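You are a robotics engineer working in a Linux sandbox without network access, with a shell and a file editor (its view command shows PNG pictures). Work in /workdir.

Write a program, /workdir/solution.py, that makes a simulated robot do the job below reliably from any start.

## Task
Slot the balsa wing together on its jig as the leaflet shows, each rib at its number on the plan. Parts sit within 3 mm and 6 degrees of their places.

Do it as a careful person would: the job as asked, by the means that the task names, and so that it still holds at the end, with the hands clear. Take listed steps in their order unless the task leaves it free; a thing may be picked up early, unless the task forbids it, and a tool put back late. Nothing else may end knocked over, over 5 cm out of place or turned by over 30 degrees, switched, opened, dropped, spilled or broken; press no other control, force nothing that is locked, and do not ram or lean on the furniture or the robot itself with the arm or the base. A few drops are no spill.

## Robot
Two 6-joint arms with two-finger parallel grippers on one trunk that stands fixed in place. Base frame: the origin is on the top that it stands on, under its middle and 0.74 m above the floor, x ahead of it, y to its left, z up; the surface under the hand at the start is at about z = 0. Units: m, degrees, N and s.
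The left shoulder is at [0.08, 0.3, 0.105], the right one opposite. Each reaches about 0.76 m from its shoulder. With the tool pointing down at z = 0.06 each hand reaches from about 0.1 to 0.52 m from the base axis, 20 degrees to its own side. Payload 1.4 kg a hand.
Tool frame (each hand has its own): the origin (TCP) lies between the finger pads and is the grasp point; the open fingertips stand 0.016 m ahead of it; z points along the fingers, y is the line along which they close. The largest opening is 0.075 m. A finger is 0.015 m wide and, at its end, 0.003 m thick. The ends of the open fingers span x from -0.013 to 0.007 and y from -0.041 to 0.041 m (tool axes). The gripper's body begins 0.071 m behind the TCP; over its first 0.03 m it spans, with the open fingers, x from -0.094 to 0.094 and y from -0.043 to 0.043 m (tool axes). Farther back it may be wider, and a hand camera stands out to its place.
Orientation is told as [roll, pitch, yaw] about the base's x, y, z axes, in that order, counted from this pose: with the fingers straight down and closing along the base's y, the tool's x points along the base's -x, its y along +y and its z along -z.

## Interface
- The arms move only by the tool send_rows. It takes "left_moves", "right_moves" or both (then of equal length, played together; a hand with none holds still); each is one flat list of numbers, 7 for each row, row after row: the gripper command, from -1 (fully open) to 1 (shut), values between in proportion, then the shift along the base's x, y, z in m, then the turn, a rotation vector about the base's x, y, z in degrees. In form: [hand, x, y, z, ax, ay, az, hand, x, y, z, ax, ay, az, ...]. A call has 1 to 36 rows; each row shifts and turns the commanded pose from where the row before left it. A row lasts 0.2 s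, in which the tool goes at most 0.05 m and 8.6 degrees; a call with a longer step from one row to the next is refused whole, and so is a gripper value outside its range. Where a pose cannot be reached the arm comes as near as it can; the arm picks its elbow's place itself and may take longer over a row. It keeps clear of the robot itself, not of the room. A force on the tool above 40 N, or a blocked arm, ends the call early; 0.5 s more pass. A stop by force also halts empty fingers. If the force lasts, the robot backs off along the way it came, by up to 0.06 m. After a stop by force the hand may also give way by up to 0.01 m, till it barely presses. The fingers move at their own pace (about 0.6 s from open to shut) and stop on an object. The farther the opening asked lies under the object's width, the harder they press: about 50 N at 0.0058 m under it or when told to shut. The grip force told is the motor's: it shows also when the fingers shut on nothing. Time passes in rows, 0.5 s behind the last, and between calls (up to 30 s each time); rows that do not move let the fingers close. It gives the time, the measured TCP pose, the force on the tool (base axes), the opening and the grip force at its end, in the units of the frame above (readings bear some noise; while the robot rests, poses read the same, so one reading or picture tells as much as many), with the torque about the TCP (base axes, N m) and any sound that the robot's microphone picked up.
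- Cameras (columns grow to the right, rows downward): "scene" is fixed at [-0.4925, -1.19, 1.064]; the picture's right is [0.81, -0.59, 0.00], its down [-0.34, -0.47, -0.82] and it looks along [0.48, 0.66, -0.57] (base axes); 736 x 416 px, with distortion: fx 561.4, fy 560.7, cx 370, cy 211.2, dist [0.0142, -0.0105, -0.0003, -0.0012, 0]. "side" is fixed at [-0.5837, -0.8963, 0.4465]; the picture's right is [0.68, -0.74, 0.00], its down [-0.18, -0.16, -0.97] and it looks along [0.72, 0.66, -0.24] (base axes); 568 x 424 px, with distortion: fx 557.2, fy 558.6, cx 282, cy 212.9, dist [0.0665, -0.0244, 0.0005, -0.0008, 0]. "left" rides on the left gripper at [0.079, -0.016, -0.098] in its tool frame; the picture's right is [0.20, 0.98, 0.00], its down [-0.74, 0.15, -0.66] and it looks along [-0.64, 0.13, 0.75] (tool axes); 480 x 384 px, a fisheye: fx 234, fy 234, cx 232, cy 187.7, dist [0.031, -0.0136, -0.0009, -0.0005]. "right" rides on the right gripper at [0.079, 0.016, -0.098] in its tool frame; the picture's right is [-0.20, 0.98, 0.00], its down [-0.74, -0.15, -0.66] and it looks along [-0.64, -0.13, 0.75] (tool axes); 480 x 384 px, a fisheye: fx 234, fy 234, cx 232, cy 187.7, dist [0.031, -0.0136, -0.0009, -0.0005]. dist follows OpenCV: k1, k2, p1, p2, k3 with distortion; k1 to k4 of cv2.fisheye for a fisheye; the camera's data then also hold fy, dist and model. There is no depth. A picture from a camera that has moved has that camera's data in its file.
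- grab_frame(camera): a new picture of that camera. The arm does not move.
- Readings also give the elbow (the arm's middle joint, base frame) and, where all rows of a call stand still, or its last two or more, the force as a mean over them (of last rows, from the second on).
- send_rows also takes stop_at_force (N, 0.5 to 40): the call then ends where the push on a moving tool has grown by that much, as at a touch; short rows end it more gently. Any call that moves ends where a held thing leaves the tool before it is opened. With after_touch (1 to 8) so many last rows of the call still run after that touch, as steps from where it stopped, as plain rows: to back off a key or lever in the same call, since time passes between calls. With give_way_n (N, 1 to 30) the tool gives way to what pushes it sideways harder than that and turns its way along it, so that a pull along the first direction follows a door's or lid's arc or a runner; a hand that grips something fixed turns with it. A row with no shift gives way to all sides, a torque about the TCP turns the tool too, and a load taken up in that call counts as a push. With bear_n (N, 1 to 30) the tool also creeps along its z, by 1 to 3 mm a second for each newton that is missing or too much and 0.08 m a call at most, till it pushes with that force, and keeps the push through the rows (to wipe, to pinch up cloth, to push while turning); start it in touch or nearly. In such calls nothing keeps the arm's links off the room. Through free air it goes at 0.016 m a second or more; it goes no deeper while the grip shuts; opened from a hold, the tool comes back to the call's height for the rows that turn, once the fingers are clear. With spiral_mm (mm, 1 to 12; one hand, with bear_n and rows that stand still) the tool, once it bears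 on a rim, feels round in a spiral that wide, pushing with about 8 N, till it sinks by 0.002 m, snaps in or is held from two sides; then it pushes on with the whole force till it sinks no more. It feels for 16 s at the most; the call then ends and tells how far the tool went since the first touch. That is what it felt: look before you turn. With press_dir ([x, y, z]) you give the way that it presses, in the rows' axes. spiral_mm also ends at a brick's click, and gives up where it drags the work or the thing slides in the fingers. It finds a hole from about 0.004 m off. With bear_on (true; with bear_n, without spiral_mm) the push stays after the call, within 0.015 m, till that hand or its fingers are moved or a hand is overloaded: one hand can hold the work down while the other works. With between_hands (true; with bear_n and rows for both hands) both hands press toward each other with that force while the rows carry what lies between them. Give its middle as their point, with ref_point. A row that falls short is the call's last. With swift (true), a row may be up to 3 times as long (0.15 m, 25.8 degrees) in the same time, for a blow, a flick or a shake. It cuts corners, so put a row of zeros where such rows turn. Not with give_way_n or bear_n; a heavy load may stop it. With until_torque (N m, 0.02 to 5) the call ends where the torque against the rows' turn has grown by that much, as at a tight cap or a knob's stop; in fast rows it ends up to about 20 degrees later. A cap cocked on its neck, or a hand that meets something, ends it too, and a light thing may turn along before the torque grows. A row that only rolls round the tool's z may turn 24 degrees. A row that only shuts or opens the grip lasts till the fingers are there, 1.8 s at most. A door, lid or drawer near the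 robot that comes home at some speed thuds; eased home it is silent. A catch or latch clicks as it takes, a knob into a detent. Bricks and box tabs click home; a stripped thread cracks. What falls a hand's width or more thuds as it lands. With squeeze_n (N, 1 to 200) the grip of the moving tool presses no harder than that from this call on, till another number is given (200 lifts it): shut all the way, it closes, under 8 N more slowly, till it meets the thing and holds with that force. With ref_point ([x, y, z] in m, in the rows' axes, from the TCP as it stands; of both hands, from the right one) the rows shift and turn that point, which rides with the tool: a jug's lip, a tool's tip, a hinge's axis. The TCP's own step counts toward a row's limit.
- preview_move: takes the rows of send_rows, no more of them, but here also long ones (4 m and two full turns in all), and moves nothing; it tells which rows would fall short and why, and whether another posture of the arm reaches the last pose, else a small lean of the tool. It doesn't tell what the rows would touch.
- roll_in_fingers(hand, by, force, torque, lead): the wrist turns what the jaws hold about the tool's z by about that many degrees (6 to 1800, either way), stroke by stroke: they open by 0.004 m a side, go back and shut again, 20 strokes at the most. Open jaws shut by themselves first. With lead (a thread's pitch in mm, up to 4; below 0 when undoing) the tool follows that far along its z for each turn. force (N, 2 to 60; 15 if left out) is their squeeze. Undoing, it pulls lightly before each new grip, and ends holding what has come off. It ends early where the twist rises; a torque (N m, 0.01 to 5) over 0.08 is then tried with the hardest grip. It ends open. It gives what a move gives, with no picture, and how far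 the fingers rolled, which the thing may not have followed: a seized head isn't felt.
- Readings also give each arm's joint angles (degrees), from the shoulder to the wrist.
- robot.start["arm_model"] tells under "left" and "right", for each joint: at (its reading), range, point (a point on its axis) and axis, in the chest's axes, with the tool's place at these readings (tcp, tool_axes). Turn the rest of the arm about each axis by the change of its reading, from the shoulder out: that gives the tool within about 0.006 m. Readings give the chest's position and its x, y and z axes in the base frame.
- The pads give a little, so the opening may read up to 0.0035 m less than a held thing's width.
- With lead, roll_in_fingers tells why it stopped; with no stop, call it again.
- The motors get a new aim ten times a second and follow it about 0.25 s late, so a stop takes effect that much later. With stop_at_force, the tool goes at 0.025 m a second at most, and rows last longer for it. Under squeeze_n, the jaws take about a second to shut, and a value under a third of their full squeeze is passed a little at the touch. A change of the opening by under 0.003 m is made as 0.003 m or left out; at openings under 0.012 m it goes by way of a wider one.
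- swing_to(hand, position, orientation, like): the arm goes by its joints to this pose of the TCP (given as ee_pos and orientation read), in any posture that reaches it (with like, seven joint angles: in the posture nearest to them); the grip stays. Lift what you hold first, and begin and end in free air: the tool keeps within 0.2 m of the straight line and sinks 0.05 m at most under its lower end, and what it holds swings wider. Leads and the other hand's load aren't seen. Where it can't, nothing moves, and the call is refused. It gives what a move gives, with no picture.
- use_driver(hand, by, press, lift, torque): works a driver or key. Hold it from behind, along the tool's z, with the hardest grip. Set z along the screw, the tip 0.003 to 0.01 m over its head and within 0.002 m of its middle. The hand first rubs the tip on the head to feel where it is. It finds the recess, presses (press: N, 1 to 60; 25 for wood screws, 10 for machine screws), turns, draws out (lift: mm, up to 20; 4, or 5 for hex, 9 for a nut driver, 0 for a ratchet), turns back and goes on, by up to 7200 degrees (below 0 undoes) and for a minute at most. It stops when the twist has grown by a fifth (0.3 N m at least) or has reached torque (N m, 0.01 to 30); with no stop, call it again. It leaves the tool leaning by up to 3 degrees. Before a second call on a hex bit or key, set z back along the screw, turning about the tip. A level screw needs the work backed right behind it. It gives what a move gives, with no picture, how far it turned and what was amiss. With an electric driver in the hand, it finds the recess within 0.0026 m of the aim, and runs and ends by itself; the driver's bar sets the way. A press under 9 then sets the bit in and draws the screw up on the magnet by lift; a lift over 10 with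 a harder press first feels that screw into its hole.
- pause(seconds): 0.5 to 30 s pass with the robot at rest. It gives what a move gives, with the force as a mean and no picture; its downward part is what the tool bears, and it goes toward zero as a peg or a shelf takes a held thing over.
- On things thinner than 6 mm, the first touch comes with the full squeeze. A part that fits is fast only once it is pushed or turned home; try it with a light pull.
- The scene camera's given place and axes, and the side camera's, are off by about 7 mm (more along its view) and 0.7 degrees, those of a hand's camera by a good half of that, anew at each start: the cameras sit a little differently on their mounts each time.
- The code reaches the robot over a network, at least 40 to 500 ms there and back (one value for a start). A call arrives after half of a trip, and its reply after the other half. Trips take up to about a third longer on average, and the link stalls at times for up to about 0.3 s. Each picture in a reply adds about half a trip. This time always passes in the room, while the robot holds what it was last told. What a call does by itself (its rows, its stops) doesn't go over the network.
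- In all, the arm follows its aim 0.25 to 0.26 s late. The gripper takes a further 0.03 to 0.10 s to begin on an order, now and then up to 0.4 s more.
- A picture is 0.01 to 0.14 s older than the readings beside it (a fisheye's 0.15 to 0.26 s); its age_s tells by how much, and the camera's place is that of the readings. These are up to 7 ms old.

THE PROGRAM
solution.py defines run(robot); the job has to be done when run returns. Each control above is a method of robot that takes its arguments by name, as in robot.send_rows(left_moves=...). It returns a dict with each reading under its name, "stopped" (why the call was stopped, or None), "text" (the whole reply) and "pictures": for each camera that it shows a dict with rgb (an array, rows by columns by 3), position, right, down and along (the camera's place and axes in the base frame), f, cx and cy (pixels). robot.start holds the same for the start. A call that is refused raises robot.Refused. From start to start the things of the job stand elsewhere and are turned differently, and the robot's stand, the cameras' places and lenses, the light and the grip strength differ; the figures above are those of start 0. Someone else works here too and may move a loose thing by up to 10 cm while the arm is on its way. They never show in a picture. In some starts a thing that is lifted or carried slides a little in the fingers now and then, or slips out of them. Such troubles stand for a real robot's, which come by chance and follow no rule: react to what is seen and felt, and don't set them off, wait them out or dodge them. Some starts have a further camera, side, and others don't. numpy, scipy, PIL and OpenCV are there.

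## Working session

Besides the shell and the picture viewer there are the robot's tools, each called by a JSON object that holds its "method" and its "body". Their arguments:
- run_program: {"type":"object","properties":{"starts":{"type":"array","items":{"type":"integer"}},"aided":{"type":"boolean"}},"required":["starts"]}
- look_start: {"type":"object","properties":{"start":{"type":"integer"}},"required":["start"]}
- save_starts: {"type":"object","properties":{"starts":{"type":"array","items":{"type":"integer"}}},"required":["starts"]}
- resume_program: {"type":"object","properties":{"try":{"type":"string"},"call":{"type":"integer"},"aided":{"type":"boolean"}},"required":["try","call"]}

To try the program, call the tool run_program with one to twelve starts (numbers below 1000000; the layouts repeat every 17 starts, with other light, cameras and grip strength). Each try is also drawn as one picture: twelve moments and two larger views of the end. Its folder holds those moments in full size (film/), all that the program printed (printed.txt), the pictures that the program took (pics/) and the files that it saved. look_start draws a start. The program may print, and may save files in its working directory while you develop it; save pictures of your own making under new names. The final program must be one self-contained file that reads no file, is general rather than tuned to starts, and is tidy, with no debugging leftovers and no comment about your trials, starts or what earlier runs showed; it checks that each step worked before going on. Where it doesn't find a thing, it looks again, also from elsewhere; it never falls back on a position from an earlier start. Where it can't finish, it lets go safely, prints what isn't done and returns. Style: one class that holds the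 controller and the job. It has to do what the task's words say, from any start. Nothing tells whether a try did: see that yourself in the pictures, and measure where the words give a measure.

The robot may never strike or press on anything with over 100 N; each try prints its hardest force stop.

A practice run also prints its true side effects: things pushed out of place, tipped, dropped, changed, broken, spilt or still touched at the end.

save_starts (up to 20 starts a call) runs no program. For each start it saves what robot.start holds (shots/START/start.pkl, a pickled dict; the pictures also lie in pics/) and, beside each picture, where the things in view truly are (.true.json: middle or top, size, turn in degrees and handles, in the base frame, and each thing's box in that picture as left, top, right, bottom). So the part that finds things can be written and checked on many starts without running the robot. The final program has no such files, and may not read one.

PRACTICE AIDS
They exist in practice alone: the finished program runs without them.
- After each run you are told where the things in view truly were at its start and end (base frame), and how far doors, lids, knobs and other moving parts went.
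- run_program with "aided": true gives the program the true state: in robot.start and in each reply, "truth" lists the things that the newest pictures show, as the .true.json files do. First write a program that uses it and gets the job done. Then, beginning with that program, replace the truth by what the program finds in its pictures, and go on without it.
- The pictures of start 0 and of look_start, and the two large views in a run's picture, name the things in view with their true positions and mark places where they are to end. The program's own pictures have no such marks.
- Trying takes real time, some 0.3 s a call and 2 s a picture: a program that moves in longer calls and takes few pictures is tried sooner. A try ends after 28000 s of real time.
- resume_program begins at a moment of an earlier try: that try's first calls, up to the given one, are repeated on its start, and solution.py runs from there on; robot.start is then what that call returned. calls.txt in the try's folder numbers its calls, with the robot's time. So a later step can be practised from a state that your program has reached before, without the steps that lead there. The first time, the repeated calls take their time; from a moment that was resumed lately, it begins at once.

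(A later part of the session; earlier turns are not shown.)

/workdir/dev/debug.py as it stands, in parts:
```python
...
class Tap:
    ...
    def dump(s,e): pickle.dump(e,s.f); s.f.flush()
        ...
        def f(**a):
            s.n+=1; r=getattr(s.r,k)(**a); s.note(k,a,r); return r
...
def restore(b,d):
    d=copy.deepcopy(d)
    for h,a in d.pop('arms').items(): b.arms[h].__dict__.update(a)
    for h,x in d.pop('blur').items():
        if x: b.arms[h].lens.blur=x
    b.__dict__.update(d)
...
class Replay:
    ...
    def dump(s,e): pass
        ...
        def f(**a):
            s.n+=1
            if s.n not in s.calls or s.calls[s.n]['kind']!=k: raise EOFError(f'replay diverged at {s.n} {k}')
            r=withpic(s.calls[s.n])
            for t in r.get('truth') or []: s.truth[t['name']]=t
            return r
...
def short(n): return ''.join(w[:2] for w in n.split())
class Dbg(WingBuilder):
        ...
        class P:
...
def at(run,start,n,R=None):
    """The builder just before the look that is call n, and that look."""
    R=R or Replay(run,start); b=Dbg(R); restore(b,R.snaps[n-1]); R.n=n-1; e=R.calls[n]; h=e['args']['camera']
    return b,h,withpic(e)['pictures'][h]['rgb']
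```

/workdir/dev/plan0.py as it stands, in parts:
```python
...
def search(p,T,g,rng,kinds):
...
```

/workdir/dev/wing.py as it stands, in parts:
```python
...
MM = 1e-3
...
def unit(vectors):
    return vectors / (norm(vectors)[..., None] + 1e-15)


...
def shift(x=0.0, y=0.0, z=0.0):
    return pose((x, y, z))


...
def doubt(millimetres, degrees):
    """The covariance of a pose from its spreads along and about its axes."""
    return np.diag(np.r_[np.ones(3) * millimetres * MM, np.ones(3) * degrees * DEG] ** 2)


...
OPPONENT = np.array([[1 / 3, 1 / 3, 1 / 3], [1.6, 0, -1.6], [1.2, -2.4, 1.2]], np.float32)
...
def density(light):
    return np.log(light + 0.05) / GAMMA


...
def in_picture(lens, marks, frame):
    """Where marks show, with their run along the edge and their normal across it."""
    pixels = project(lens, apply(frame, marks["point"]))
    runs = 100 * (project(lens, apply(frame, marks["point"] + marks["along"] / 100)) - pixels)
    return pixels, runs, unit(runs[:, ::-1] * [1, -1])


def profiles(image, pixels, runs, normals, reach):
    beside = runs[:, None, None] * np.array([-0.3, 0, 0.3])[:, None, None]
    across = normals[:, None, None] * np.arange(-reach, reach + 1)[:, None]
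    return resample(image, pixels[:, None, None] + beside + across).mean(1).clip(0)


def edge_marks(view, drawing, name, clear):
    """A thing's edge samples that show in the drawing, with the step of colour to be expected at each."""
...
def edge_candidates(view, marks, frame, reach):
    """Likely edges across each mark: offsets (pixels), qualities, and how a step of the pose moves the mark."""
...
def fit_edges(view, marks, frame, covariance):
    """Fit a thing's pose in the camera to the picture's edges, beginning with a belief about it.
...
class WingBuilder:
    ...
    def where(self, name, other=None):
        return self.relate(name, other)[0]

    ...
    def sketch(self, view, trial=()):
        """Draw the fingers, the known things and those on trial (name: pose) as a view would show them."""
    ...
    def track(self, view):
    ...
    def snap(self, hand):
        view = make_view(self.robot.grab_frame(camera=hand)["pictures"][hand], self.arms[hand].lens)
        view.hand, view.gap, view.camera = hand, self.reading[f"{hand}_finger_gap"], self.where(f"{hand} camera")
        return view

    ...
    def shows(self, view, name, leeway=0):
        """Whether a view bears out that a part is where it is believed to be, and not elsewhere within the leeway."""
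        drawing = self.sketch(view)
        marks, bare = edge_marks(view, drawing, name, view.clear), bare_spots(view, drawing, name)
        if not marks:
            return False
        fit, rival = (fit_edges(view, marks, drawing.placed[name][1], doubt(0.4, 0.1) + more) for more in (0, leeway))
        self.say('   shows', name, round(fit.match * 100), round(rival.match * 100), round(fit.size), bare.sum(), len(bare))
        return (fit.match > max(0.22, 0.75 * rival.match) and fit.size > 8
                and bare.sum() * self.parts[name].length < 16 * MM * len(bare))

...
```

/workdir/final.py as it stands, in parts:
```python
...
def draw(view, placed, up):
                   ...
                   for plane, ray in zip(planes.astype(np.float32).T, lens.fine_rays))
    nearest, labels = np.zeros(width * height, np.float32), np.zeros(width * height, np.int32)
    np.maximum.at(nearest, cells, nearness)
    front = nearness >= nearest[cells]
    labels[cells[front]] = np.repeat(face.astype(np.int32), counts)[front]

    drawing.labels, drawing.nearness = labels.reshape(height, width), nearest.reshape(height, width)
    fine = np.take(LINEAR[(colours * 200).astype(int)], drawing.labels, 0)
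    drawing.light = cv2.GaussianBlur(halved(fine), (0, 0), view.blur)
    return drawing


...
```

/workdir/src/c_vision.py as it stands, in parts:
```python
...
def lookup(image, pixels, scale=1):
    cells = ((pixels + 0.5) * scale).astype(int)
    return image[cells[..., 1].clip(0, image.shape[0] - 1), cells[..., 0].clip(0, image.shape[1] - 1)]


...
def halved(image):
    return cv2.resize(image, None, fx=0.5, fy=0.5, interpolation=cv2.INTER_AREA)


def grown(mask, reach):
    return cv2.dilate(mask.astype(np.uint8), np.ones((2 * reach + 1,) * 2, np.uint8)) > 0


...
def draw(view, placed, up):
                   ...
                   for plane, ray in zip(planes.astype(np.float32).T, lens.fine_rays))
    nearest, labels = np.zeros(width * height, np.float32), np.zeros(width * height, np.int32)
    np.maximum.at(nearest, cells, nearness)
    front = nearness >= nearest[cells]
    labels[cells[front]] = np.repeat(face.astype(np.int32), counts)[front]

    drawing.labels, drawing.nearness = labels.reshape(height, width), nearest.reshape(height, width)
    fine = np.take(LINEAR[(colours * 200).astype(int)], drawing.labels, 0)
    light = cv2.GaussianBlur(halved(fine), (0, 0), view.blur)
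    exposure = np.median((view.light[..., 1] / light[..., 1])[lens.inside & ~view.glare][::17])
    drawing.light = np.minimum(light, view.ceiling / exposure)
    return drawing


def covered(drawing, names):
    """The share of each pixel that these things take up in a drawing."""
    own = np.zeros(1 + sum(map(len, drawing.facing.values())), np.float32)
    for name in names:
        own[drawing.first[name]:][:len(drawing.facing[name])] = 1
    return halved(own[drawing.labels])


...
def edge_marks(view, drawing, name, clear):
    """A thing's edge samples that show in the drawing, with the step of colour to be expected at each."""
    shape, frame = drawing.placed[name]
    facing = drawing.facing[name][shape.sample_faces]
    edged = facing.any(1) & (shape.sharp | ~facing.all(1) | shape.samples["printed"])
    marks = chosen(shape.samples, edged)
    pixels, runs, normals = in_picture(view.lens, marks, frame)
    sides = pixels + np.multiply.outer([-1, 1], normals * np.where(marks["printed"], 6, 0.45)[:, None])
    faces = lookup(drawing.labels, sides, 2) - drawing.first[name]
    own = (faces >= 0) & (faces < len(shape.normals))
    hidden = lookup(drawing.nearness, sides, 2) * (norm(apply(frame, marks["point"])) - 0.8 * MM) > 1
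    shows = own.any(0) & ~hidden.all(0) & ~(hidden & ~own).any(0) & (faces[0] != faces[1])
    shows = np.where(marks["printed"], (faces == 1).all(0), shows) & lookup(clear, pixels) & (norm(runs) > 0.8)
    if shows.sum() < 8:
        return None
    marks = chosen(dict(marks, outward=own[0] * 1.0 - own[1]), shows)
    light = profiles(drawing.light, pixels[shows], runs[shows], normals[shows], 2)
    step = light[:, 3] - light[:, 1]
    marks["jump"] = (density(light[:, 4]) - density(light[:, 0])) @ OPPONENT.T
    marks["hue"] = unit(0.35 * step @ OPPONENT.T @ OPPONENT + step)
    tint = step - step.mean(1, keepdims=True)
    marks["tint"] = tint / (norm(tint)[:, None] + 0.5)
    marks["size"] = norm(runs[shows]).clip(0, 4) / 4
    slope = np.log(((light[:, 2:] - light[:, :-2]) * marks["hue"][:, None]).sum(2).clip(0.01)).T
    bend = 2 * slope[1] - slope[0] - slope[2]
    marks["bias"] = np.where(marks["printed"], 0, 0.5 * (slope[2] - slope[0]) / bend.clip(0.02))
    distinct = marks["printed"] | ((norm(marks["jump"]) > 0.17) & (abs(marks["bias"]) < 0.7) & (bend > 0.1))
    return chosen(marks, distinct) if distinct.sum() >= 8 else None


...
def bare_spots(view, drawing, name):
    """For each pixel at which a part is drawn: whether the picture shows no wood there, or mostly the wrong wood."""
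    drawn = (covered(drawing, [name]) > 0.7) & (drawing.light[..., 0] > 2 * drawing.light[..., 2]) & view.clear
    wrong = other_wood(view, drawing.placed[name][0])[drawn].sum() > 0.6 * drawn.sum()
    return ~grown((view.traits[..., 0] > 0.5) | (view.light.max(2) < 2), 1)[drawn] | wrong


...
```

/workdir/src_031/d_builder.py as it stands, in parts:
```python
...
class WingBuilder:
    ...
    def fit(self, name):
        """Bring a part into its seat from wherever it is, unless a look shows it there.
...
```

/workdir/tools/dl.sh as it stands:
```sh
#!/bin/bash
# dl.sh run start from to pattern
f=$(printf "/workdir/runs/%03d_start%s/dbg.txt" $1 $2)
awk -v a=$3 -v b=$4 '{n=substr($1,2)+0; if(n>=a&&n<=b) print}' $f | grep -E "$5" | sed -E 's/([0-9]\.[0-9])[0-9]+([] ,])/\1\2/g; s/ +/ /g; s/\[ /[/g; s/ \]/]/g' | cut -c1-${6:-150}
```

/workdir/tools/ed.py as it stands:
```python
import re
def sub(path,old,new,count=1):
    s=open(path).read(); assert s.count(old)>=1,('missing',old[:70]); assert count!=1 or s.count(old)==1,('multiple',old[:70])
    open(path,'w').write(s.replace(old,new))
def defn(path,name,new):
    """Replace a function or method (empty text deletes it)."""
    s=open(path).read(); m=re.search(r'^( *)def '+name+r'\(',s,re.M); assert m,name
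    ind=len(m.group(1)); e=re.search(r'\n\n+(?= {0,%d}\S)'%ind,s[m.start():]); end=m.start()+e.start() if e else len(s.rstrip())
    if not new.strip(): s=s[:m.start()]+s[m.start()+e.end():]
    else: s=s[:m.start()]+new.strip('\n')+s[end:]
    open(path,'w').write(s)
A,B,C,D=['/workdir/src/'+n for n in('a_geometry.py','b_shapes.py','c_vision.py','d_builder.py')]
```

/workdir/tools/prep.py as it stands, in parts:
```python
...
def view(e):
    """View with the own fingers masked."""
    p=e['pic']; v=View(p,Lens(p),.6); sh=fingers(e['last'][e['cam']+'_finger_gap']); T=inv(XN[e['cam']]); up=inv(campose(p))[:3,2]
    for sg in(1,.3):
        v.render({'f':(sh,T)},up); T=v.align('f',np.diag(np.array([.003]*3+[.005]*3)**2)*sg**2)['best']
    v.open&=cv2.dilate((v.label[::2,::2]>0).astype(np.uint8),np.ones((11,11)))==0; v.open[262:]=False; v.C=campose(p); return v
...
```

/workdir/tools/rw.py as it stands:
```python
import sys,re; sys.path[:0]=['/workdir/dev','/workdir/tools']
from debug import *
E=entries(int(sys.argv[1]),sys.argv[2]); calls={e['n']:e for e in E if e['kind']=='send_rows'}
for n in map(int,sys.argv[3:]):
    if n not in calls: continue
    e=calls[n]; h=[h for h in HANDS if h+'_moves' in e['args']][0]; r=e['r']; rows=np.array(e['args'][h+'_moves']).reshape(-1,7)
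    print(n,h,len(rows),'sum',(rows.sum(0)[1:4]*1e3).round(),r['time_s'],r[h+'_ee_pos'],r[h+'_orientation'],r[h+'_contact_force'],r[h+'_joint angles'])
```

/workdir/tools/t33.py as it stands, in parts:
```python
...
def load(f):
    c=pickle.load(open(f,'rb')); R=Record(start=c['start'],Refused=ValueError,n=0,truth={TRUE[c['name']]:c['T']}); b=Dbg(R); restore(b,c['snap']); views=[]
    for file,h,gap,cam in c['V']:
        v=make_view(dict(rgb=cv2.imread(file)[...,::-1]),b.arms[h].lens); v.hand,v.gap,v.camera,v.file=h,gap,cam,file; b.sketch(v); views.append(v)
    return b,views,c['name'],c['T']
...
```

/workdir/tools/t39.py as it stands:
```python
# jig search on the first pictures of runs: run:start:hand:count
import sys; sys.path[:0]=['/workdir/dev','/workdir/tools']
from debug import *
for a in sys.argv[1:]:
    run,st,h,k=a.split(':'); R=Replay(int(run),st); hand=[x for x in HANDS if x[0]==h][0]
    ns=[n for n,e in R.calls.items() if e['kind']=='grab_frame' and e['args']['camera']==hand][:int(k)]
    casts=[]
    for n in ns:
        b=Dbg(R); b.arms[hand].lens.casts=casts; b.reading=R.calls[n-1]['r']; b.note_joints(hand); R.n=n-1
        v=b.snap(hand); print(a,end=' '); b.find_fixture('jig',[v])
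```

View /workdir/v/m.png

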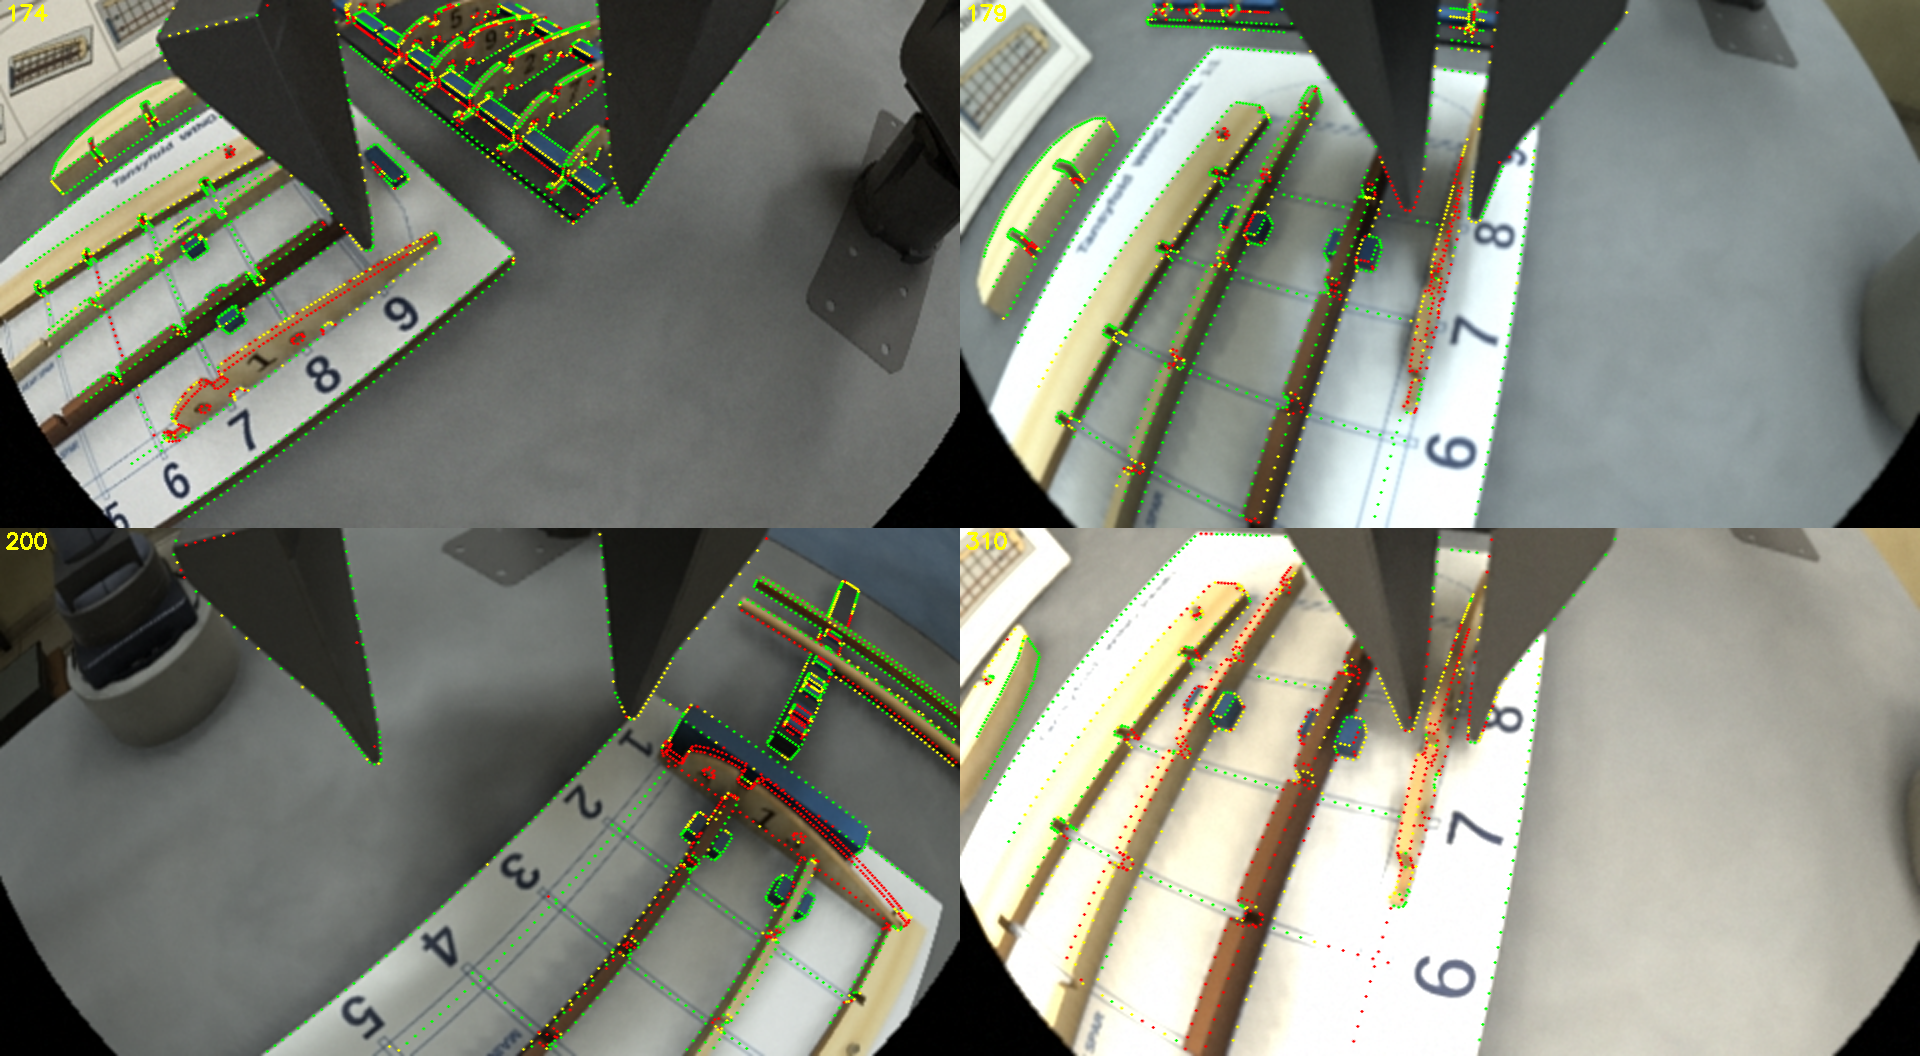

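```bash
cd /workdir && cat > tools/t40.py <<'E'
# jumps wanted and seen along a part's edges: run start n name
import sys; sys.path[:0]=['/workdir/dev','/workdir/tools']
from debug import *
import wing
for a in sys.argv[1:]:
    run,st,n,name=a.split(':'); name=name.replace('_',' ')
    for clip in (1,0):
        b,h,rgb=at(int(run),st,int(n)); v=b.snap(h)
        if not clip: v.ceiling=v.ceiling*100
        b.track(v); print(a,'clip',clip,' '.join(f"{short(k)}:{f.match*100:.0f}/{f.size:.0f}" for k,f in v.fits.items() if f and f.size>40))
        if not clip: continue
        d=b.sketch(v); m=edge_marks(v,d,name,v.clear); T=fit_edges(v,m,d.placed[name][1],doubt(1,0.5)).frame
        px,runs,nr=in_picture(v.lens,m,T); L=profiles(v.light,px,runs,nr,2); t=density(L)@OPPONENT.T; seen=t[:,4]-t[:,0]
        off,q,_=edge_candidates(v,m,T,2); hit=(q/(1+(off/.7)**2)**2); best=hit.argmax(1); o=off[np.arange(len(q)),q.argmax(1)]
        for s in np.unique(m['stretch']):
            k=m['stretch']==s
            if m['size'][k].sum()>5: print('   ',s,round(m['size'][k].sum()),(m['point'][k].mean(0)*1e3).round(),'out',m['outward'][k].mean().round(1),'want',m['jump'][k].mean(0),'seen',seen[k].mean(0),'q',q[k].max(1).mean().round(2),'off',np.median(o[k]).round(2),'hit',hit[k].max(1).mean().round(2))
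E
python tools/t40.py 32:502:174:rib_1 32:502:179:rib_1 32:353:310:rib_3; sed -n '/def carry/,$p' src/d_builder.py
```

```text
32:502:174:rib_1 clip 1 rira:51/191 ri:69/81 ji:75/206 masp:71/119 resp:72/111 tred:69/106 ri1:35/144 ri2:54/64 ri7:57/48 ri9:43/57 tibl:70/70
    840 6 [31. -1. 22.] out 0.0 want [ 0.52  0.03 -0.01] seen [0.09 0.21 0.01] q 0.11 off -0.07 hit 0.09
    860 6 [31.  1. 22.] out 1.0 want [ 0.34 -1.1   0.17] seen [ 0.15 -0.88  0.22] q 0.95 off 0.22 hit 0.75
    900 6 [52. -1. 19.] out 0.0 want [ 0.52  0.01 -0.01] seen [ 0.03  0.23 -0.01] q 0.0 off 12.46 hit 0.0
    920 6 [52.  1. 19.] out 1.0 want [ 0.34 -1.09  0.18] seen [ 0.28 -0.9   0.22] q 0.96 off 0.19 hit 0.85
    960 6 [73. -1. 15.] out 0.0 want [ 0.53 -0.01  0.01] seen [0.02 0.26 0.  ] q 0.0 off -0.17 hit 0.0
    980 6 [73.  1. 15.] out 1.0 want [ 0.35 -1.09  0.16] seen [ 0.25 -0.95  0.21] q 0.97 off 0.4 hit 0.49
    1020 5 [94. -1. 10.] out 0.0 want [ 0.54 -0.07  0.02] seen [0.18 0.12 0.04] q 0.33 off -0.19 hit 0.28
    1040 5 [94.  1. 10.] out 1.0 want [ 0.36 -1.1   0.18] seen [ 0.38 -0.88  0.19] q 0.95 off 0.3 hit 0.68
    1140 10 [85. -1.  0.] out 1.0 want [ 0.86 -1.08  0.16] seen [ 0.44 -0.56  0.17] q 0.75 off 0.11 hit 0.6
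    1500 10 [23. -1.  0.] out 1.0 want [ 0.86 -1.08  0.16] seen [ 0.48 -0.52  0.15] q 0.56 off 0.61 hit 0.18
    1860 8 [-20.  -1.   0.] out 1.0 want [ 0.82 -1.08  0.16] seen [ 0.51 -0.54  0.15] q 0.75 off 0.49 hit 0.33
32:502:174:rib_1 clip 0 rira:51/191 ri:69/81 ji:75/206 masp:71/119 resp:72/111 tred:69/106 ri1:35/144 ri2:54/64 ri7:57/48 ri9:43/57 tibl:70/70
32:502:179:rib_1 clip 1 ji:71/145 le:54/70 rira:61/61 masp:51/118 resp:61/169 tred:68/156 ri1:24/85 tibl:67/100
    780 5 [13. -1. 24.] out 0.0 want [ 0.49  0.07 -0.03] seen [-0.11  0.51 -0.1 ] q 0.03 off -2.78 hit 0.01
    800 5 [13.  1. 24.] out 1.0 want [ 0.33 -1.04  0.15] seen [-0.26 -0.67  0.17] q 0.76 off 0.35 hit 0.47
    860 5 [31.  1. 22.] out 1.0 want [ 0.33 -1.04  0.16] seen [-0.02 -0.79  0.18] q 0.93 off 0.31 hit 0.63
    1500 8 [20. -1.  0.] out 1.0 want [ 0.79 -0.95  0.12] seen [ 0.35 -0.44  0.11] q 0.5 off 0.67 hit 0.19
    1860 8 [-20.  -1.   0.] out 1.0 want [ 0.69 -0.97  0.12] seen [ 0.35 -0.53  0.11] q 0.59 off 0.64 hit 0.21
32:502:179:rib_1 clip 0 ji:70/145 le:54/71 rira:61/61 masp:51/119 resp:62/169 tred:68/155 ri1:24/85 tibl:67/100
32:353:310:rib_3 clip 1 ji:61/143 le:37/74 masp:33/118 resp:32/135 tred:47/139 ri3:24/107 tibl:64/45
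    840 5 [29. -1. 22.] out 0.0 want [ 0.44 -0.34 -0.29] seen [-0.21  0.35 -0.03] q 0.0 off -2.42 hit 0.0
    860 5 [29.  1. 22.] out 1.0 want [ 0.19 -0.84  0.52] seen [ 0.3  -0.62  0.09] q 0.7 off 0.36 hit 0.44
    1500 9 [21. -1.  0.] out 1.0 want [ 0.64 -1.19  0.23] seen [ 0.07 -0.43  0.11] q 0.27 off 0.63 hit 0.07
    1860 8 [-20.  -1.   0.] out 1.0 want [ 0.51 -1.16  0.24] seen [ 0.34 -0.69  0.16] q 0.69 off 1.38 hit 0.09
32:353:310:rib_3 clip 0 ji:40/143 le:32/72 masp:41/118 resp:44/137 tred:52/138 ri3:32/101 tibl:34/44
    def carry(self, hand, name, rest):
        """Take a held part to its seat, or to a rest; after trouble, once more if it is still held."""
        part = self.parts[name]
        for last in (False, True):
            try:
                if rest is None:
                    return self.lower(hand, name, self.where("jig") @ part.seat @ part.way, 6)
                return self.lower(hand, name, [shift(z=8 * MM) @ rest, rest], 1)
            except self.troubles as trouble:
                self.say('TROUBLE', trouble)
                self.recover(hand)
                if last or not self.carried_by(hand):
                    raise

    def put_down(self, hand):
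        """Set what a hand still holds on the nearest free place, or else on the flat end of the stick rack."""
        for name in self.carried_by(hand):
            grip = self.stance(name, self.where(hand)).on_floor @ inverse(self.things[name].frame)
            rests = self.rests(name, self.obstacles(name)) or [self.where("stick rack") @ STICK_BERTHS[2]]
            tools = np.array(rests) @ grip
            distances = norm(tools[:, :3, 3] - self.where(hand)[:3, 3])
            tool = tools[(self.spare(hand, tools)[0].clip(max=10) - 10 * distances).argmax()]
            self.travel(hand, tool)
            for height in np.arange(20, -5, -3) * MM:
                self.move(hand, shift(z=height) @ tool, speed=0.2, rest=0)
                if self.bearing(hand) > 4:
                    break
            self.release(hand, name)

    def check(self, name):
        """Look at a part; where it is near its seat but doesn't seem to be in it, look from elsewhere too.

        A notched stick that isn't in may be the wrong way round, so its pose is then found anew.
        """
        views = [self.watch(self.inspect(name), name)]
        if self.near_seat(name) and not self.seated(name):
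            views.append(self.watch(self.inspect(name, afresh=True), name))
            if name in ORDER[:3] and not self.seated(name):
                self.find(name, views)

    def fit(self, name):
        """Bring a part into its seat from wherever it is, unless a look shows it there.

        One that has stuck on its way in is pressed home, and if that doesn't help, taken out and put in anew.
        """
        part, pressed, failures = self.parts[name], False, 0
        for _ in range(12):
            try:
                for hand in HANDS:
                    self.put_down(hand)
                if name not in self.things:
                    self.find(name)
                if self.things[name].parent == "jig" or self.near_seat(name):
                    self.check(name)
                if self.seated(name):
                    self.believe(name, "jig", part.seat, part_doubt(part, *PLAY))
                    return
                if self.stance(name) is not part:
                    self.stand_up(name)
                    continue
                built_in = any(map(self.near_seat, ORDER[ORDER.index(name) + 1:]))
                hemmed_in = name == "tip block" and self.where(name, "jig")[2, 1] < 0.15
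                pressed = self.near_seat(name) and (built_in or hemmed_in or not pressed)
                if pressed and name == "tip block":
                    hand = self.touch(name)
                else:
                    hand, grip, rest = self.plan(name, failures)
                    self.grasp(hand, name, grip)
                if pressed:
                    self.press_home(hand, name)
                else:
                    self.lift(hand, name)
                    self.carry(hand, name, rest)
                self.release(hand, name)
            except self.troubles as trouble:
                self.say('TROUBLE', trouble)
                print(trouble)
                failures += 1
                for hand in HANDS:
                    if not self.arms[hand].parked:
                        self.recover(hand)
        raise LookupError(f"the {name} doesn't go into its seat")

    def run(self):
        """Fit the parts in the leaflet's order, and go over them all once more."""
        left_to_do = list(ORDER)
        try:
            self.survey()
            while left_to_do:
                self.fit(left_to_do[0])
                left_to_do.pop(0)
            for name in ORDER[1:-1]:
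                self.fit(name)
            print("The wing is slotted together.")
        except (LookupError, *self.troubles) as trouble:
            print(f"Not done, for {trouble}. Left to fit: {', '.join(left_to_do) or 'nothing'}.")
        for hand in HANDS:
            try:
                self.put_down(hand)
                self.park(hand)
            except self.troubles as trouble:
                print(trouble)


def mmdeg(s): return np.asarray(s) / np.repeat([MM, DEG], 3)


def run(robot):
    WingBuilder(robot).run()
```

```bash
cd /workdir && python - <<'E'
import glob,re
L={'rib':0.12,'main':0.33,'rear':0.33,'trailing':0.33,'dowel':0.33,'top':0.33,'tip':0.11}
n=0
for f in sorted(glob.glob('runs/02[2]_*/dbg.txt')+glob.glob('runs/03[12]_*/dbg.txt')):
    last=None
    for l in open(f):
        m=re.match(r'\[(\d+)\]\s+shows (.*?) (\d+) (\d+) (\d+) (\d+) (\d+)$',l)
        if not m: continue
        n+=1; k,name,a,r,s,b,t=m.groups(); a,r,s,b,t=map(int,(a,r,s,b,t))
        if a<27 and b*L[name.split()[0]]<0.016*t and a>0.75*r and s>8 and last!=(k,name) and int(k)>50: print(f[5:17],l.strip()); last=(k,name)
print(n)
E
```

```text
022_start200 [541]    shows rib 8 26 32 110 0 1642
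022_start202 [370]    shows rib 4 25 27 57 0 854
022_start206 [606]    shows tip block 26 33 80 0 6484
022_start206 [609]    shows tip block 25 25 80 0 6481
022_start206 [612]    shows tip block 26 25 80 0 6483
022_start207 [259]    shows rib 3 24 30 58 65 762
031_start220 [530]    shows rib 8 26 28 112 0 1700
031_start364 [378]    shows rib 4 25 33 50 0 709
032_start118 [365]    shows rib 4 24 22 69 0 662
032_start118 [678]    shows dowel 17 16 127 18 2817
032_start121 [58]    shows main spar 17 22 165 1 2947
032_start121 [712]    shows tip block 25 26 82 13 6602
032_start353 [57]    shows main spar 24 28 151 8 2922
032_start353 [122]    shows trailing edge 23 22 171 0 490
032_start353 [212]    shows rib 1 24 26 138 0 2133
032_start353 [307]    shows rib 3 22 29 91 0 819
032_start353 [310]    shows rib 3 21 24 106 0 1285
032_start353 [338]    shows rib 3 25 33 82 0 631
032_start353 [341]    shows rib 3 21 25 103 0 1213
032_start353 [369]    shows rib 3 15 15 85 0 713
032_start353 [400]    shows rib 3 24 23 112 0 1314
032_start353 [429]    shows rib 3 16 21 129 0 1905
032_start353 [486]    shows rib 4 13 13 126 0 1772
032_start353 [760]    shows dowel 26 31 40 0 2460
032_start353 [795]    shows top spar 24 25 61 0 2401
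032_start353 [798]    shows top spar 26 26 61 0 2375
032_start353 [830]    shows rib 6 22 29 97 0 1649
032_start500 [207]    shows rib 1 26 26 77 0 729
032_start501 [587]    shows tip block 9 9 101 393 4645
032_start502 [179]    shows rib 1 21 26 85 0 800
032_start502 [207]    shows rib 1 22 16 89 0 886
032_start502 [235]    shows rib 1 20 26 85 0 834
032_start502 [263]    shows rib 1 22 26 85 0 926
032_start502 [291]    shows rib 1 22 28 88 0 776
032_start503 [248]    shows rib 3 26 28 137 0 1949
032_start505 [200]    shows rib 1 3 3 132 181 2177
4420
```

```bash
cd /workdir && cat > tools/t41.py <<'E'
# match of outline and creases at believed and at wrong poses
import sys,re; sys.path[:0]=['/workdir/dev','/workdir/tools']
from debug import *
rng=np.random.default_rng(0); rows=[]
class Q(Dbg):
    def say(s,*a): pass
for a in sys.argv[2:]:
    run,st=a.split(':'); R=Replay(int(run),st); seen={}
    for l in open(f'/workdir/runs/{int(run):03d}_start{st}/dbg.txt'):
        m=re.match(r'\[(\d+)\]\s+shows (.*?) (\d+) (\d+) (\d+) (\d+) (\d+)$',l)
        if m and int(m[1])>52: seen.setdefault(int(m[1]),m[2])
    b=Q(R)
    for n,name in seen.items():
        if n-1 not in R.snaps: continue
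        restore(b,R.snaps[n-1]); R.n=n-1; h=R.calls[n]['args']['camera']; v=b.track(b.snap(h)); row=[a,n,name,b.things[name].parent]
        for wrong in (0,1):
            T=b.where(name)@shift(*(unit(rng.normal(size=3))*4*MM*wrong)); d=b.sketch(v,{name:T}); m=edge_marks(v,d,name,v.clear)
            if not m: row+=[np.nan]*3; continue
            f=fit_edges(v,m,d.placed[name][1],doubt(0.4,0.1)); off,q,_=edge_candidates(v,m,f.frame,2); hit=(q/(1+(off/.7)**2)**2).max(1)*m['size']
            row+=[(hit@w)/(m['size']@w+1e-9) for w in (np.where(m['outward']==0,c,1) for c in (1,.5,0))]
        rows.append(row)
pickle.dump(rows,open(sys.argv[1],'wb'))
E
python tools/t41.py /tmp/a.pkl 32:502 32:353 32:118 31:364 & python tools/t41.py /tmp/b.pkl 32:503 32:500 31:220 22:206 32:121; wait; python - <<'E'
import pickle,numpy as np
np.set_printoptions(precision=2,suppress=True)
r=pickle.load(open('/tmp/a.pkl','rb'))+pickle.load(open('/tmp/b.pkl','rb'))
for kind in ('rib','main','rear','trailing','dowel','top','tip'):
    A=np.array([x[4:] for x in r if x[2].startswith(kind)])
    print(kind,len(A))
    for i,c in enumerate((1,.5,0)): print('   crease',c,'true',np.nanpercentile(A[:,i],[0,1,3,10,50]),'wrong',np.nanpercentile(A[:,3+i],[50,75,90]))
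E
```

```text
rib 679
   crease 1 true [0.13 0.21 0.27 0.37 0.52] wrong [0.36 0.47 0.53]
   crease 0.5 true [0.15 0.23 0.29 0.39 0.55] wrong [0.38 0.48 0.56]
   crease 0 true [0.17 0.25 0.29 0.39 0.59] wrong [0.41 0.51 0.61]
main 63
   crease 1 true [0.17 0.21 0.33 0.43 0.63] wrong [0.44 0.6  0.67]
   crease 0.5 true [0.21 0.23 0.31 0.47 0.66] wrong [0.49 0.63 0.72]
   crease 0 true [0.24 0.27 0.29 0.53 0.7 ] wrong [0.55 0.72 0.78]
rear 55
   crease 1 true [0.29 0.3  0.31 0.39 0.58] wrong [0.48 0.56 0.62]
   crease 0.5 true [0.25 0.26 0.29 0.39 0.59] wrong [0.48 0.57 0.64]
   crease 0 true [0.17 0.19 0.26 0.39 0.61] wrong [0.5  0.6  0.67]
trailing 56
   crease 1 true [0.23 0.26 0.4  0.53 0.63] wrong [0.44 0.56 0.65]
   crease 0.5 true [0.19 0.25 0.37 0.54 0.65] wrong [0.47 0.57 0.68]
   crease 0 true [0.14 0.22 0.34 0.54 0.66] wrong [0.51 0.61 0.71]
dowel 62
   crease 1 true [0.17 0.21 0.25 0.4  0.59] wrong [0.54 0.6  0.67]
   crease 0.5 true [0.17 0.21 0.25 0.4  0.59] wrong [0.54 0.6  0.67]
   crease 0 true [0.17 0.21 0.25 0.4  0.59] wrong [0.54 0.6  0.67]
top 46
   crease 1 true [0.24 0.25 0.26 0.37 0.54] wrong [0.46 0.57 0.66]
   crease 0.5 true [0.21 0.22 0.24 0.33 0.5 ] wrong [0.41 0.57 0.68]
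   crease 0 true [0.17 0.18 0.19 0.28 0.46] wrong [0.34 0.57 0.7 ]
tip 93
   crease 1 true [0.24 0.25 0.26 0.49 0.62] wrong [0.42 0.54 0.62]
   crease 0.5 true [0.21 0.22 0.23 0.46 0.61] wrong [0.38 0.54 0.6 ]
   crease 0 true [0.17 0.18 0.2  0.39 0.59] wrong [0.36 0.52 0.59]
```

```bash
cd /workdir && python - <<'E'
import glob,re,numpy as np
rows=[]
for f in sorted(glob.glob('runs/02[12]_*/dbg.txt')+glob.glob('runs/03[12]_*/dbg.txt')):
    L=open(f).read().split('\n')
    for i,l in enumerate(L):
        if 'lowered' in l and 'down' in L[i+1] and 'down' in L[i-1]:
            g=lambda s:(float(re.search(r'down (\S+)',s)[1]),float(re.search(r'down \S+ \[(.*?)\]',s)[1].split()[2]),float(s.split()[-1]))
            a,b=g(L[i-1]),g(L[i+1])
            if b[0]<a[1]: rows.append((b[1]-a[1],f[5:17],l.split()[0],a,b))
rows.sort(reverse=True); print(len(rows),np.percentile([r[0] for r in rows],[5,25,50,75,90,97,99]).round(2))
for r in rows[:12]: print(round(r[0],1),*r[1:])
E
tools/dl.sh 32 121 49 58 "plan|steer|look|shows|state" 170; tools/dl.sh 32 118 660 705 "plan|steer|shows|state|lowered|slid" 150; sed -n '/    def steer/,/def pinch/p' src/d_builder.py
```

```text
802 [0.23 0.4  0.5  0.68 0.98 1.5  1.92]
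3.6 032_start505 [193] (-2.7, 0.33, 1.7) (-0.2, 3.94, 1.0)
3.0 022_start202 [434] (-2.2, 0.64, -0.6) (0.1, 3.65, -1.9)
2.8 021_start146 [165] (-2.0, 0.79, 1.4) (0.3, 3.54, -0.3)
2.7 022_start207 [195] (-3.6, -0.03, 0.0) (-0.5, 2.67, -1.4)
2.5 022_start208 [366] (-3.1, 0.36, -0.9) (-0.1, 2.87, -0.9)
2.4 032_start502 [450] (-3.0, 0.15, -0.2) (-0.4, 2.59, -0.5)
2.3 032_start353 [736] (-3.4, 0.15, -1.2) (-0.4, 2.45, -0.1)
2.1 031_start311 [303] (-2.8, 0.03, 4.1) (-0.5, 2.13, -1.7)
1.9 022_start202 [488] (-3.2, 0.78, 0.0) (0.3, 2.7, -0.2)
1.9 031_start408 [207] (-3.1, -0.08, 0.5) (-0.6, 1.83, -0.6)
1.9 031_start311 [191] (-2.3, 0.5, 0.1) (-0.0, 2.41, -0.4)
1.9 032_start501 [194] (-2.8, 0.3, 0.0) (-0.2, 2.2, 0.1)
[51] look l ji:71/179 le:74/77 masp:71/291
[51] state main spar [-27.6 22.8 0. -0.1 -0.2 -65.5] 229.5 22.9 truth (array([-31. , 25. , -0.0]), -156.0, 0, [0.0, 0.0])
[51] plan main spar left grip 4 fetch [0 0] 0.0 direct 0.0 None
[55] look l ji:67/206 le:62/97 rira:49/203 masp:60/142 ri1:33/2! ri2:39/25 ri4:49/15 ri5:43/18 ri7:35/17! ri9:44/17
[55] shows main spar 60 60 142 0 1841
[55] steer [-1.9 -0.0 1.3 0.1 -0.0 -0.0] aim [0.3 0.2 -0. -0.0 0.2 -0.1] trim [1.1 0.4 -0.8 -0.0 0.0 -0.0] -0.7
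[58] look l ji:72/182 le:44/98 rira:51/96 masp:20/166s5! ri2:44/21 ri7:33/8! ri9:51/17
[58] shows main spar 17 22 165 1 2947
[58] shows main spar 18 22 165 1 2942
[58] shows main spar 18 18 165 1 2943
[668] lowered -1.8 probe [0. 0. 0.] part [1.2 -1.0 -2.1 -1.0 -0.3 -0.2] in hand [-0.1 -0.0 -0.1 -0.3 0.0 0.0]
[670] slid [-0.1 -0.4 0.1 -0.1 -0.1 -0.] [-1.1, 2.6, 1.6]
[676] shows dowel 56 54 149 0 3051
[676] state dowel [0.1 0.8 1.0 -1.2 -0.0 -0.4] 4.8 2.8 truth (array([1.2, 1.5 , -0.3]), -90.0, 0, [0.0, 0.0])
[678] shows dowel 17 16 127 18 2817
[678] shows dowel 17 17 126 16 2820
[678] shows dowel 18 18 126 15 2818
[699] cand slide -18.0 0.5 -1.4
[699] cand slide 18.0 0.5 -1.4
[699] cand slide -12.0 0.5 -1.5
[699] cand slide 12.0 0.5 -1.5
[699] cand slide -18.0 0.5 -0.8
[699] cand slide 18.0 0.5 -0.5
[699] cand slide -18.0 0.5 -0.5
[699] cand slide 18.0 0.5 -0.5
[699] cand slide -18.0 0.5 -0.8
[699] cand slide 18.0 0.5 -0.8
[699] cand slide -13.0 0.5 -1.6
[699] cand slide 13.0 0.5 -1.6
[699] cand slide -15.0 0.5 -0.7
[699] cand slide 15.0 0.5 -0.7
[699] cand slide -18.0 0.5 -0.5
[699] cand slide 18.0 0.5 -0.5
[699] cand slide -15.0 0.4 -0.5
[699] cand slide 15.0 0.4 -0.5
[701] cand slide -10.0 0.7 -1.0
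[701] cand slide 10.0 0.7 -1.0
[701] cand slide -11.0 0.7 -0.7
[701] cand slide 11.0 0.7 -0.7
[703] shows dowel 59 58 130 0 2646
[703] state dowel [-0.3 -0.6 2.3 -0.8 0.1 -0.4] 5.1 3.1 truth (array([1.2, 1.5 , -0.3]), -90.0, 0, [0.0, 0.0])
    def steer(self, hand, name, aim, tolerance):
        """Settle, look and correct till the fingertips, and the line that they pinch, lie close to aim().

        Where they touch down a little early, they stay that much higher.
        """
        arm, line, rise = self.arms[hand], np.array([[-0.07, 0, FINGERTIP], [0.07, 0, FINGERTIP]]), np.eye(4)
        for gain in (0.8, 0.6, 0.5, 0.4, 0.4):
            tool = rise @ aim()
            if self.spare(hand, tool)[0] < 1.5:
                raise RuntimeError(f"the {hand} arm doesn't reach where the {name} needs it")
            self.settle(hand, tool)
            if self.bearing(hand) > 4.5:
                rise = shift(z=base_step(aim(), self.where(hand))[2] + 0.5 * MM)
            else:
                arm.trim += gain * (base_step(self.read_tool(hand), arm.command) - arm.trim).clip(-TRIM_STEP, TRIM_STEP)
            if rise[2, 3] > 5 * MM:
                raise RuntimeError(f"the {hand} hand has come down on something")
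            self.watch(hand, name)
            self.say('   steer', mmdeg(base_step(tool, self.where(hand))), 'aim', mmdeg(base_step(tool, aim())), 'trim', mmdeg(arm.trim), self.bearing(hand))
            if norm(apply(tool, line) - apply(aim(), line)).max() > 25 * MM:
                raise RuntimeError(f"the {name} has moved")
            miss = norm((apply(self.where(hand), line) - apply(rise @ aim(), line)) * [1, 1, 0.6]).max()
            if miss < tolerance:
                break
        if miss > 2.5 * tolerance:
            raise RuntimeError(f"the {hand} hand doesn't get to where the {name} needs it")

    def holds(self, hand, name):
        """Whether the fingers have stopped at a part's width."""
        width, gap = self.stance(name, self.where(hand)).width, self.reading[f"{hand}_finger_gap"]
        return self.arms[hand].gap == 0 and abs(gap - width) < 1.8 * MM + 0.1 * width

    def pinch(self, hand, name):
```

```bash
cd /workdir && cat > tools/t42.py <<'E'
# matches over all looks of one camera: run:start:hand
import sys,re; sys.path[:0]=['/workdir/dev','/workdir/tools']
from debug import *
class Q(Dbg):
    def say(s,*a): s.last=a
for a in sys.argv[1:]:
    run,st,hh=a.split(':'); R=Replay(int(run),st); seen={}; J=[]; P=[]; bad=[]; B=[]
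    for l in open(f'/workdir/runs/{int(run):03d}_start{st}/dbg.txt'):
        m=re.match(r'\[(\d+)\]\s+shows (.*?) (\d+) (\d+) (\d+) (\d+) (\d+)$',l)
        if m and int(m[1])>52: seen.setdefault(int(m[1]),m[2])
    b=Q(R)
    for n,name in seen.items():
        if n-1 not in R.snaps: continue
        h=R.calls[n]['args']['camera']
        if h[0]!=hh: continue
        restore(b,R.snaps[n-1]); R.n=n-1; v=b.track(b.snap(h))
        if v.fits.get('jig'): J.append(v.fits['jig'].match)
        if not b.shows(v,name): bad.append((n,)+b.last[1:])
        P.append(b.last[2]); B.append(b.last[5]/(b.last[6]+1)*b.parts[name].length/MM)
    print(a,'jig',np.percentile(J,[0,5,25,50]),'part',np.percentile(P,[0,5,25,50]),'bare',np.percentile(B,[50,95,100]),bad)
E
python tools/t42.py 32:353:l 32:118:r & python tools/t42.py 32:121:l 32:102:r 32:101:l; wait
python - <<'E'
import sys; sys.path.insert(0,'tools')
from ed import *
sub(C,'''    light = cv2.GaussianBlur(halved(fine), (0, 0), view.blur)
    exposure = np.median((view.light[..., 1] / light[..., 1])[lens.inside & ~view.glare][::17])
    drawing.light = np.minimum(light, view.ceiling / exposure)
''','''    drawing.light = cv2.GaussianBlur(halved(fine), (0, 0), view.blur)
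    drawing.ceiling = view.ceiling * np.median((drawing.light[..., 1] / view.light[..., 1])[lens.inside & ~view.glare][::17])
''')
sub(C,'''    step = light[:, 3] - light[:, 1]
''','''    dazzled = lookup(grown(view.glare, 3), pixels[shows])
    light[dazzled] = np.minimum(light[dazzled], drawing.ceiling)
    step = light[:, 3] - light[:, 1]
''')
sub(C,'''    drawn = (covered(drawing, [name]) > 0.7) & (drawing.light[..., 0] > 2 * drawing.light[..., 2]) & view.clear
''','''    wooden = drawing.light[..., 0].clip(None, drawing.ceiling[0]) > 2 * drawing.light[..., 2]
    drawn = (covered(drawing, [name]) > 0.7) & wooden & view.clear
''')
E
./mk; echo; python tools/t42.py 32:353:l 32:118:r & python tools/t42.py 32:121:l 32:102:r 32:101:l; wait;  python tools/t39.py 31:353:l:3
```

```text
32:353:l jig [0.33 0.43 0.56 0.61] part [13.  20.5 26.  35. ] bare [ 0.    0.41 13.16] [(310, 'rib 3', 21, 21, 106, 0, 1285), (341, 'rib 3', 21, 21, 103, 0, 1213), (369, 'rib 3', 14, 14, 85, 0, 712), (429, 'rib 3', 16, 16, 129, 0, 1906), (486, 'rib 4', 13, 13, 126, 0, 1785)]
32:118:r jig [0.42 0.44 0.61 0.72] part [23.   31.4  43.25 54.5 ] bare [0.   0.   0.49] []
32:121:l jig [0.46 0.64 0.7  0.73] part [18. 46. 51. 56.] bare [0.   0.22 4.29] [(58, 'main spar', 18, 18, 165, 1, 2947)]
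32:102:r jig [0.48 0.51 0.66 0.71] part [29.  38.8 46.5 53. ] bare [0.   0.   0.53] []
32:101:l jig [0.25 0.65 0.73 0.77] part [39.  43.1 53.5 59. ] bare [0.   0.   2.66] []

32:353:l jig [0.3  0.43 0.56 0.63] part [15.  24.8 32.  41. ] bare [ 0.    0.01 12.13] [(369, 'rib 3', 15, 15, 85, 0, 718), (486, 'rib 4', 20, 20, 125, 0, 1781)]
32:118:r jig [0.42 0.44 0.61 0.72] part [23.   31.4  43.25 54.5 ] bare [0.   0.   0.49] []
32:121:l jig [0.46 0.64 0.7  0.73] part [18. 46. 51. 57.] bare [0.   0.13 4.29] [(58, 'main spar', 18, 18, 165, 1, 2947)]
32:102:r jig [0.48 0.51 0.66 0.71] part [29.  38.8 46.5 53. ] bare [0.   0.   0.53] []
32:101:l jig [0.25 0.65 0.73 0.77] part [39.  43.1 53.5 59. ] bare [0.   0.   2.66] []
31:353:l:3 [3] jig [(0.64, 464, array([272.,  65.,   2.])), (0.3, 406, array([345.,  32.,  15.])), (0.39, 449, array([272.,  29.,   1.]))]
31:353:l:3 [5] jig [(0.51, 403, array([268.,  60.,  -4.])), (0.33, 364, array([343.,  39.,   2.])), (0.25, 359, array([341.,  -1.,   8.]))]
31:353:l:3 [7] jig [(0.55, 401, array([279.,  76.,   9.])), (0.25, 246, array([350.,  20.,  25.])), (0.36, 359, array([278.,  44.,  12.]))]
```

```bash
cd /workdir && python - <<'E'
import sys; sys.path.insert(0,'tools')
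from ed import *
sub(D,'''        return (fit.match > max(0.22, 0.75 * rival.match) and fit.size > 8
''','''        return (fit.match > max(0.22 if bare.any() else 0.13, 0.7 * rival.match) and fit.size > 8
''')
sub(D,'0.7 * rival.match','0.75 * rival.match')
E
./mk; tools/dl.sh 32 101 300 322 "plan|steer|state|gap|TROUBLE|down" 170; python tools/rw.py 32 101 313 314 315 316 317; echo; tools/dl.sh 32 361 470 490 "plan|steer|state|gap|TROUBLE|down" 170; python tools/rw.py 32 361 481 482 483 484 485 486
```

```text
[300] down -1.0 [0.2 0.6 -0.0 -0.0 -0.0 -0.0] lean [0.0 0.2 0.0] 0.9
[306] state rib 3 [-31.5 -129.5 0.0 0.5 -0.4 -89.9] 282.4 400.7 truth (array([-61. , -157.5, 0.]), -180.0, 0, [0.0, 0.0])
[306] plan rib 3 left grip 4 fetch [0 0] 0.0 direct 0.0 None
[311] steer [-0.3 -2.4 0.5 -0.0 -0.2 0.3] aim [-0.1 0.1 -0. 0.0 -0.0 0.1] trim [-1.9 2. -1.2 0.0 0.1 -0.2] -1.3
[314] steer [0.6 0.6 0.5 0.0 -0.0 0.2] aim [0.0 -0.0 -0.2 -0.1 0.3 -0.1] trim [-2.4 1.4 -1.6 -0.0 0.1 -0.4] -1.0
[316] TROUBLE the left arm stopped: stopped in row 2 (left hand): the force on the tool passed its limit at 40 N (the readings are from after the stop); the commanded pos
[322] state rib 3 [-29.7 -129.4 0.4 0.2 -0.0 -89.8] 281.8 288.2 truth (array([-58. , -158.5, 0.]), -180.0, 0, [0.0, 0.0])
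[322] plan rib 3 left grip 4 fetch [0 0] 0.5 direct 0.5 None
313 left 12 sum [-0. -0. -0.] 797.7 [0.2425, 0.0343, 0.041] [1.3, 2.8, -85.1] [-2.2, 2.6, -1.0] [60.1, 23.8, 0.0, 95.6, 62.7, 92.4, -25.1]
315 left 4 sum [0. 0. 0.] 801.0 [0.2424, 0.0339, 0.0411] [1.4, 2.7, -85.2] [0.5, -0.4, -0.1] [60.1, 23.7, 0.0, 95.6, 62.6, 92.4, -25.1]
316 left 4 sum [0. 0. 0.] 802.1 [0.2441, 0.034, 0.0426] [1.8, 2.6, -85.2] [0.4, -0.4, 1.7] [60.1, 23.6, 0.0, 95.5, 62.6, 92.7, -25.2]
317 left 3 sum [0. 0. 0.] 803.9 [0.2441, 0.0342, 0.0424] [1.8, 2.6, -85.2] [0.9, -0.9, 1.4] [60.1, 23.6, 0.0, 95.5, 62.5, 92.7, -25.2]

[475] state rib 7 [0. -0.0 0.0 -0.5 0.0 0.1] 0.3 0.3 truth (array([-0. , 0.5, 0.]), -90.0, 1, [0.0, 0.0])
[475] state rib 7 [0. -0.0 0.0 -0.5 0.0 0.1] 0.3 0.3 truth (array([-0. , 0.5, 0.]), -90.0, 1, [0.0, 0.0])
[475] state rib 8 [149.7 -164.8 -5.5 -0.0 -0.0 -90.0] 319.0 112.1 truth (array([132.2, -182.5 , -6.]), -180.0, 0, [0.0, 0.0])
[475] plan rib 8 right grip 4 fetch [0 0] 0.0 direct 0.0 None
[480] steer [-0.2 1.5 -0.6 -0.3 0.1 0.0] aim [-0.1 -0.0 0. 0. 0.0 0.0] trim [5.0 4.4 2.4 0.3 0.1 0.0] 0.0
[483] steer [-1.1 0.2 -0.5 -0.0 0.0 -0.0] aim [0.0 -0.0 -0.0 -0.0 0.2 -0.0] trim [5.7 4.7 2.8 0.3 0.1 0.1] -0.6
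[485] TROUBLE the right arm stopped: stopped in row 1 (right hand): the force on the tool passed its limit at 40 N (the readings are from after the stop); the commanded p
[489] state rib 8 [149.4 -164.8 -5.5 -0.2 0.0 -90.1] 319.0 261.9 truth (array([132.2, -182.5 , -6.]), -180.0, 0, [0.0, 0.0])
[489] plan rib 8 right grip 5 fetch [0 0] 0.5 direct 0.5 None
481 right 4 sum [ -0.  -1. -38.] 1050.9 [0.4212, -0.2126, 0.0374] [2.2, 2.0, -92.8] [-0.6, 0.4, 0.7] [6.2, 20.2, 0.0, 101.3, 56.0, 88.3, 99.0]
482 right 12 sum [-0.  0. -0.] 1054.0 [0.4229, -0.2132, 0.0346] [2.5, 2.2, -92.8] [-0.5, 0.2, -0.6] [6.0, 20.5, 0.0, 101.6, 55.1, 88.2, 98.8]
484 right 4 sum [0. 0. 0.] 1056.7 [0.4229, -0.2133, 0.0348] [2.5, 2.2, -92.8] [1.9, 0.0, 0.9] [5.9, 20.5, 0.0, 101.6, 55.1, 88.2, 98.8]
485 right 4 sum [0. 0. 0.] 1057.6 [0.4233, -0.2129, 0.0377] [2.5, 2.4, -92.6] [0.9, 0.3, 2.2] [5.9, 20.4, 0.0, 101.1, 55.7, 88.0, 98.6]
486 right 3 sum [0. 0. 0.] 1059.1 [0.4232, -0.2129, 0.0376] [2.4, 2.4, -92.6] [-0.1, 0.0, 0.7] [5.9, 20.4, 0.0, 101.2, 55.7, 88.0, 98.6]
```

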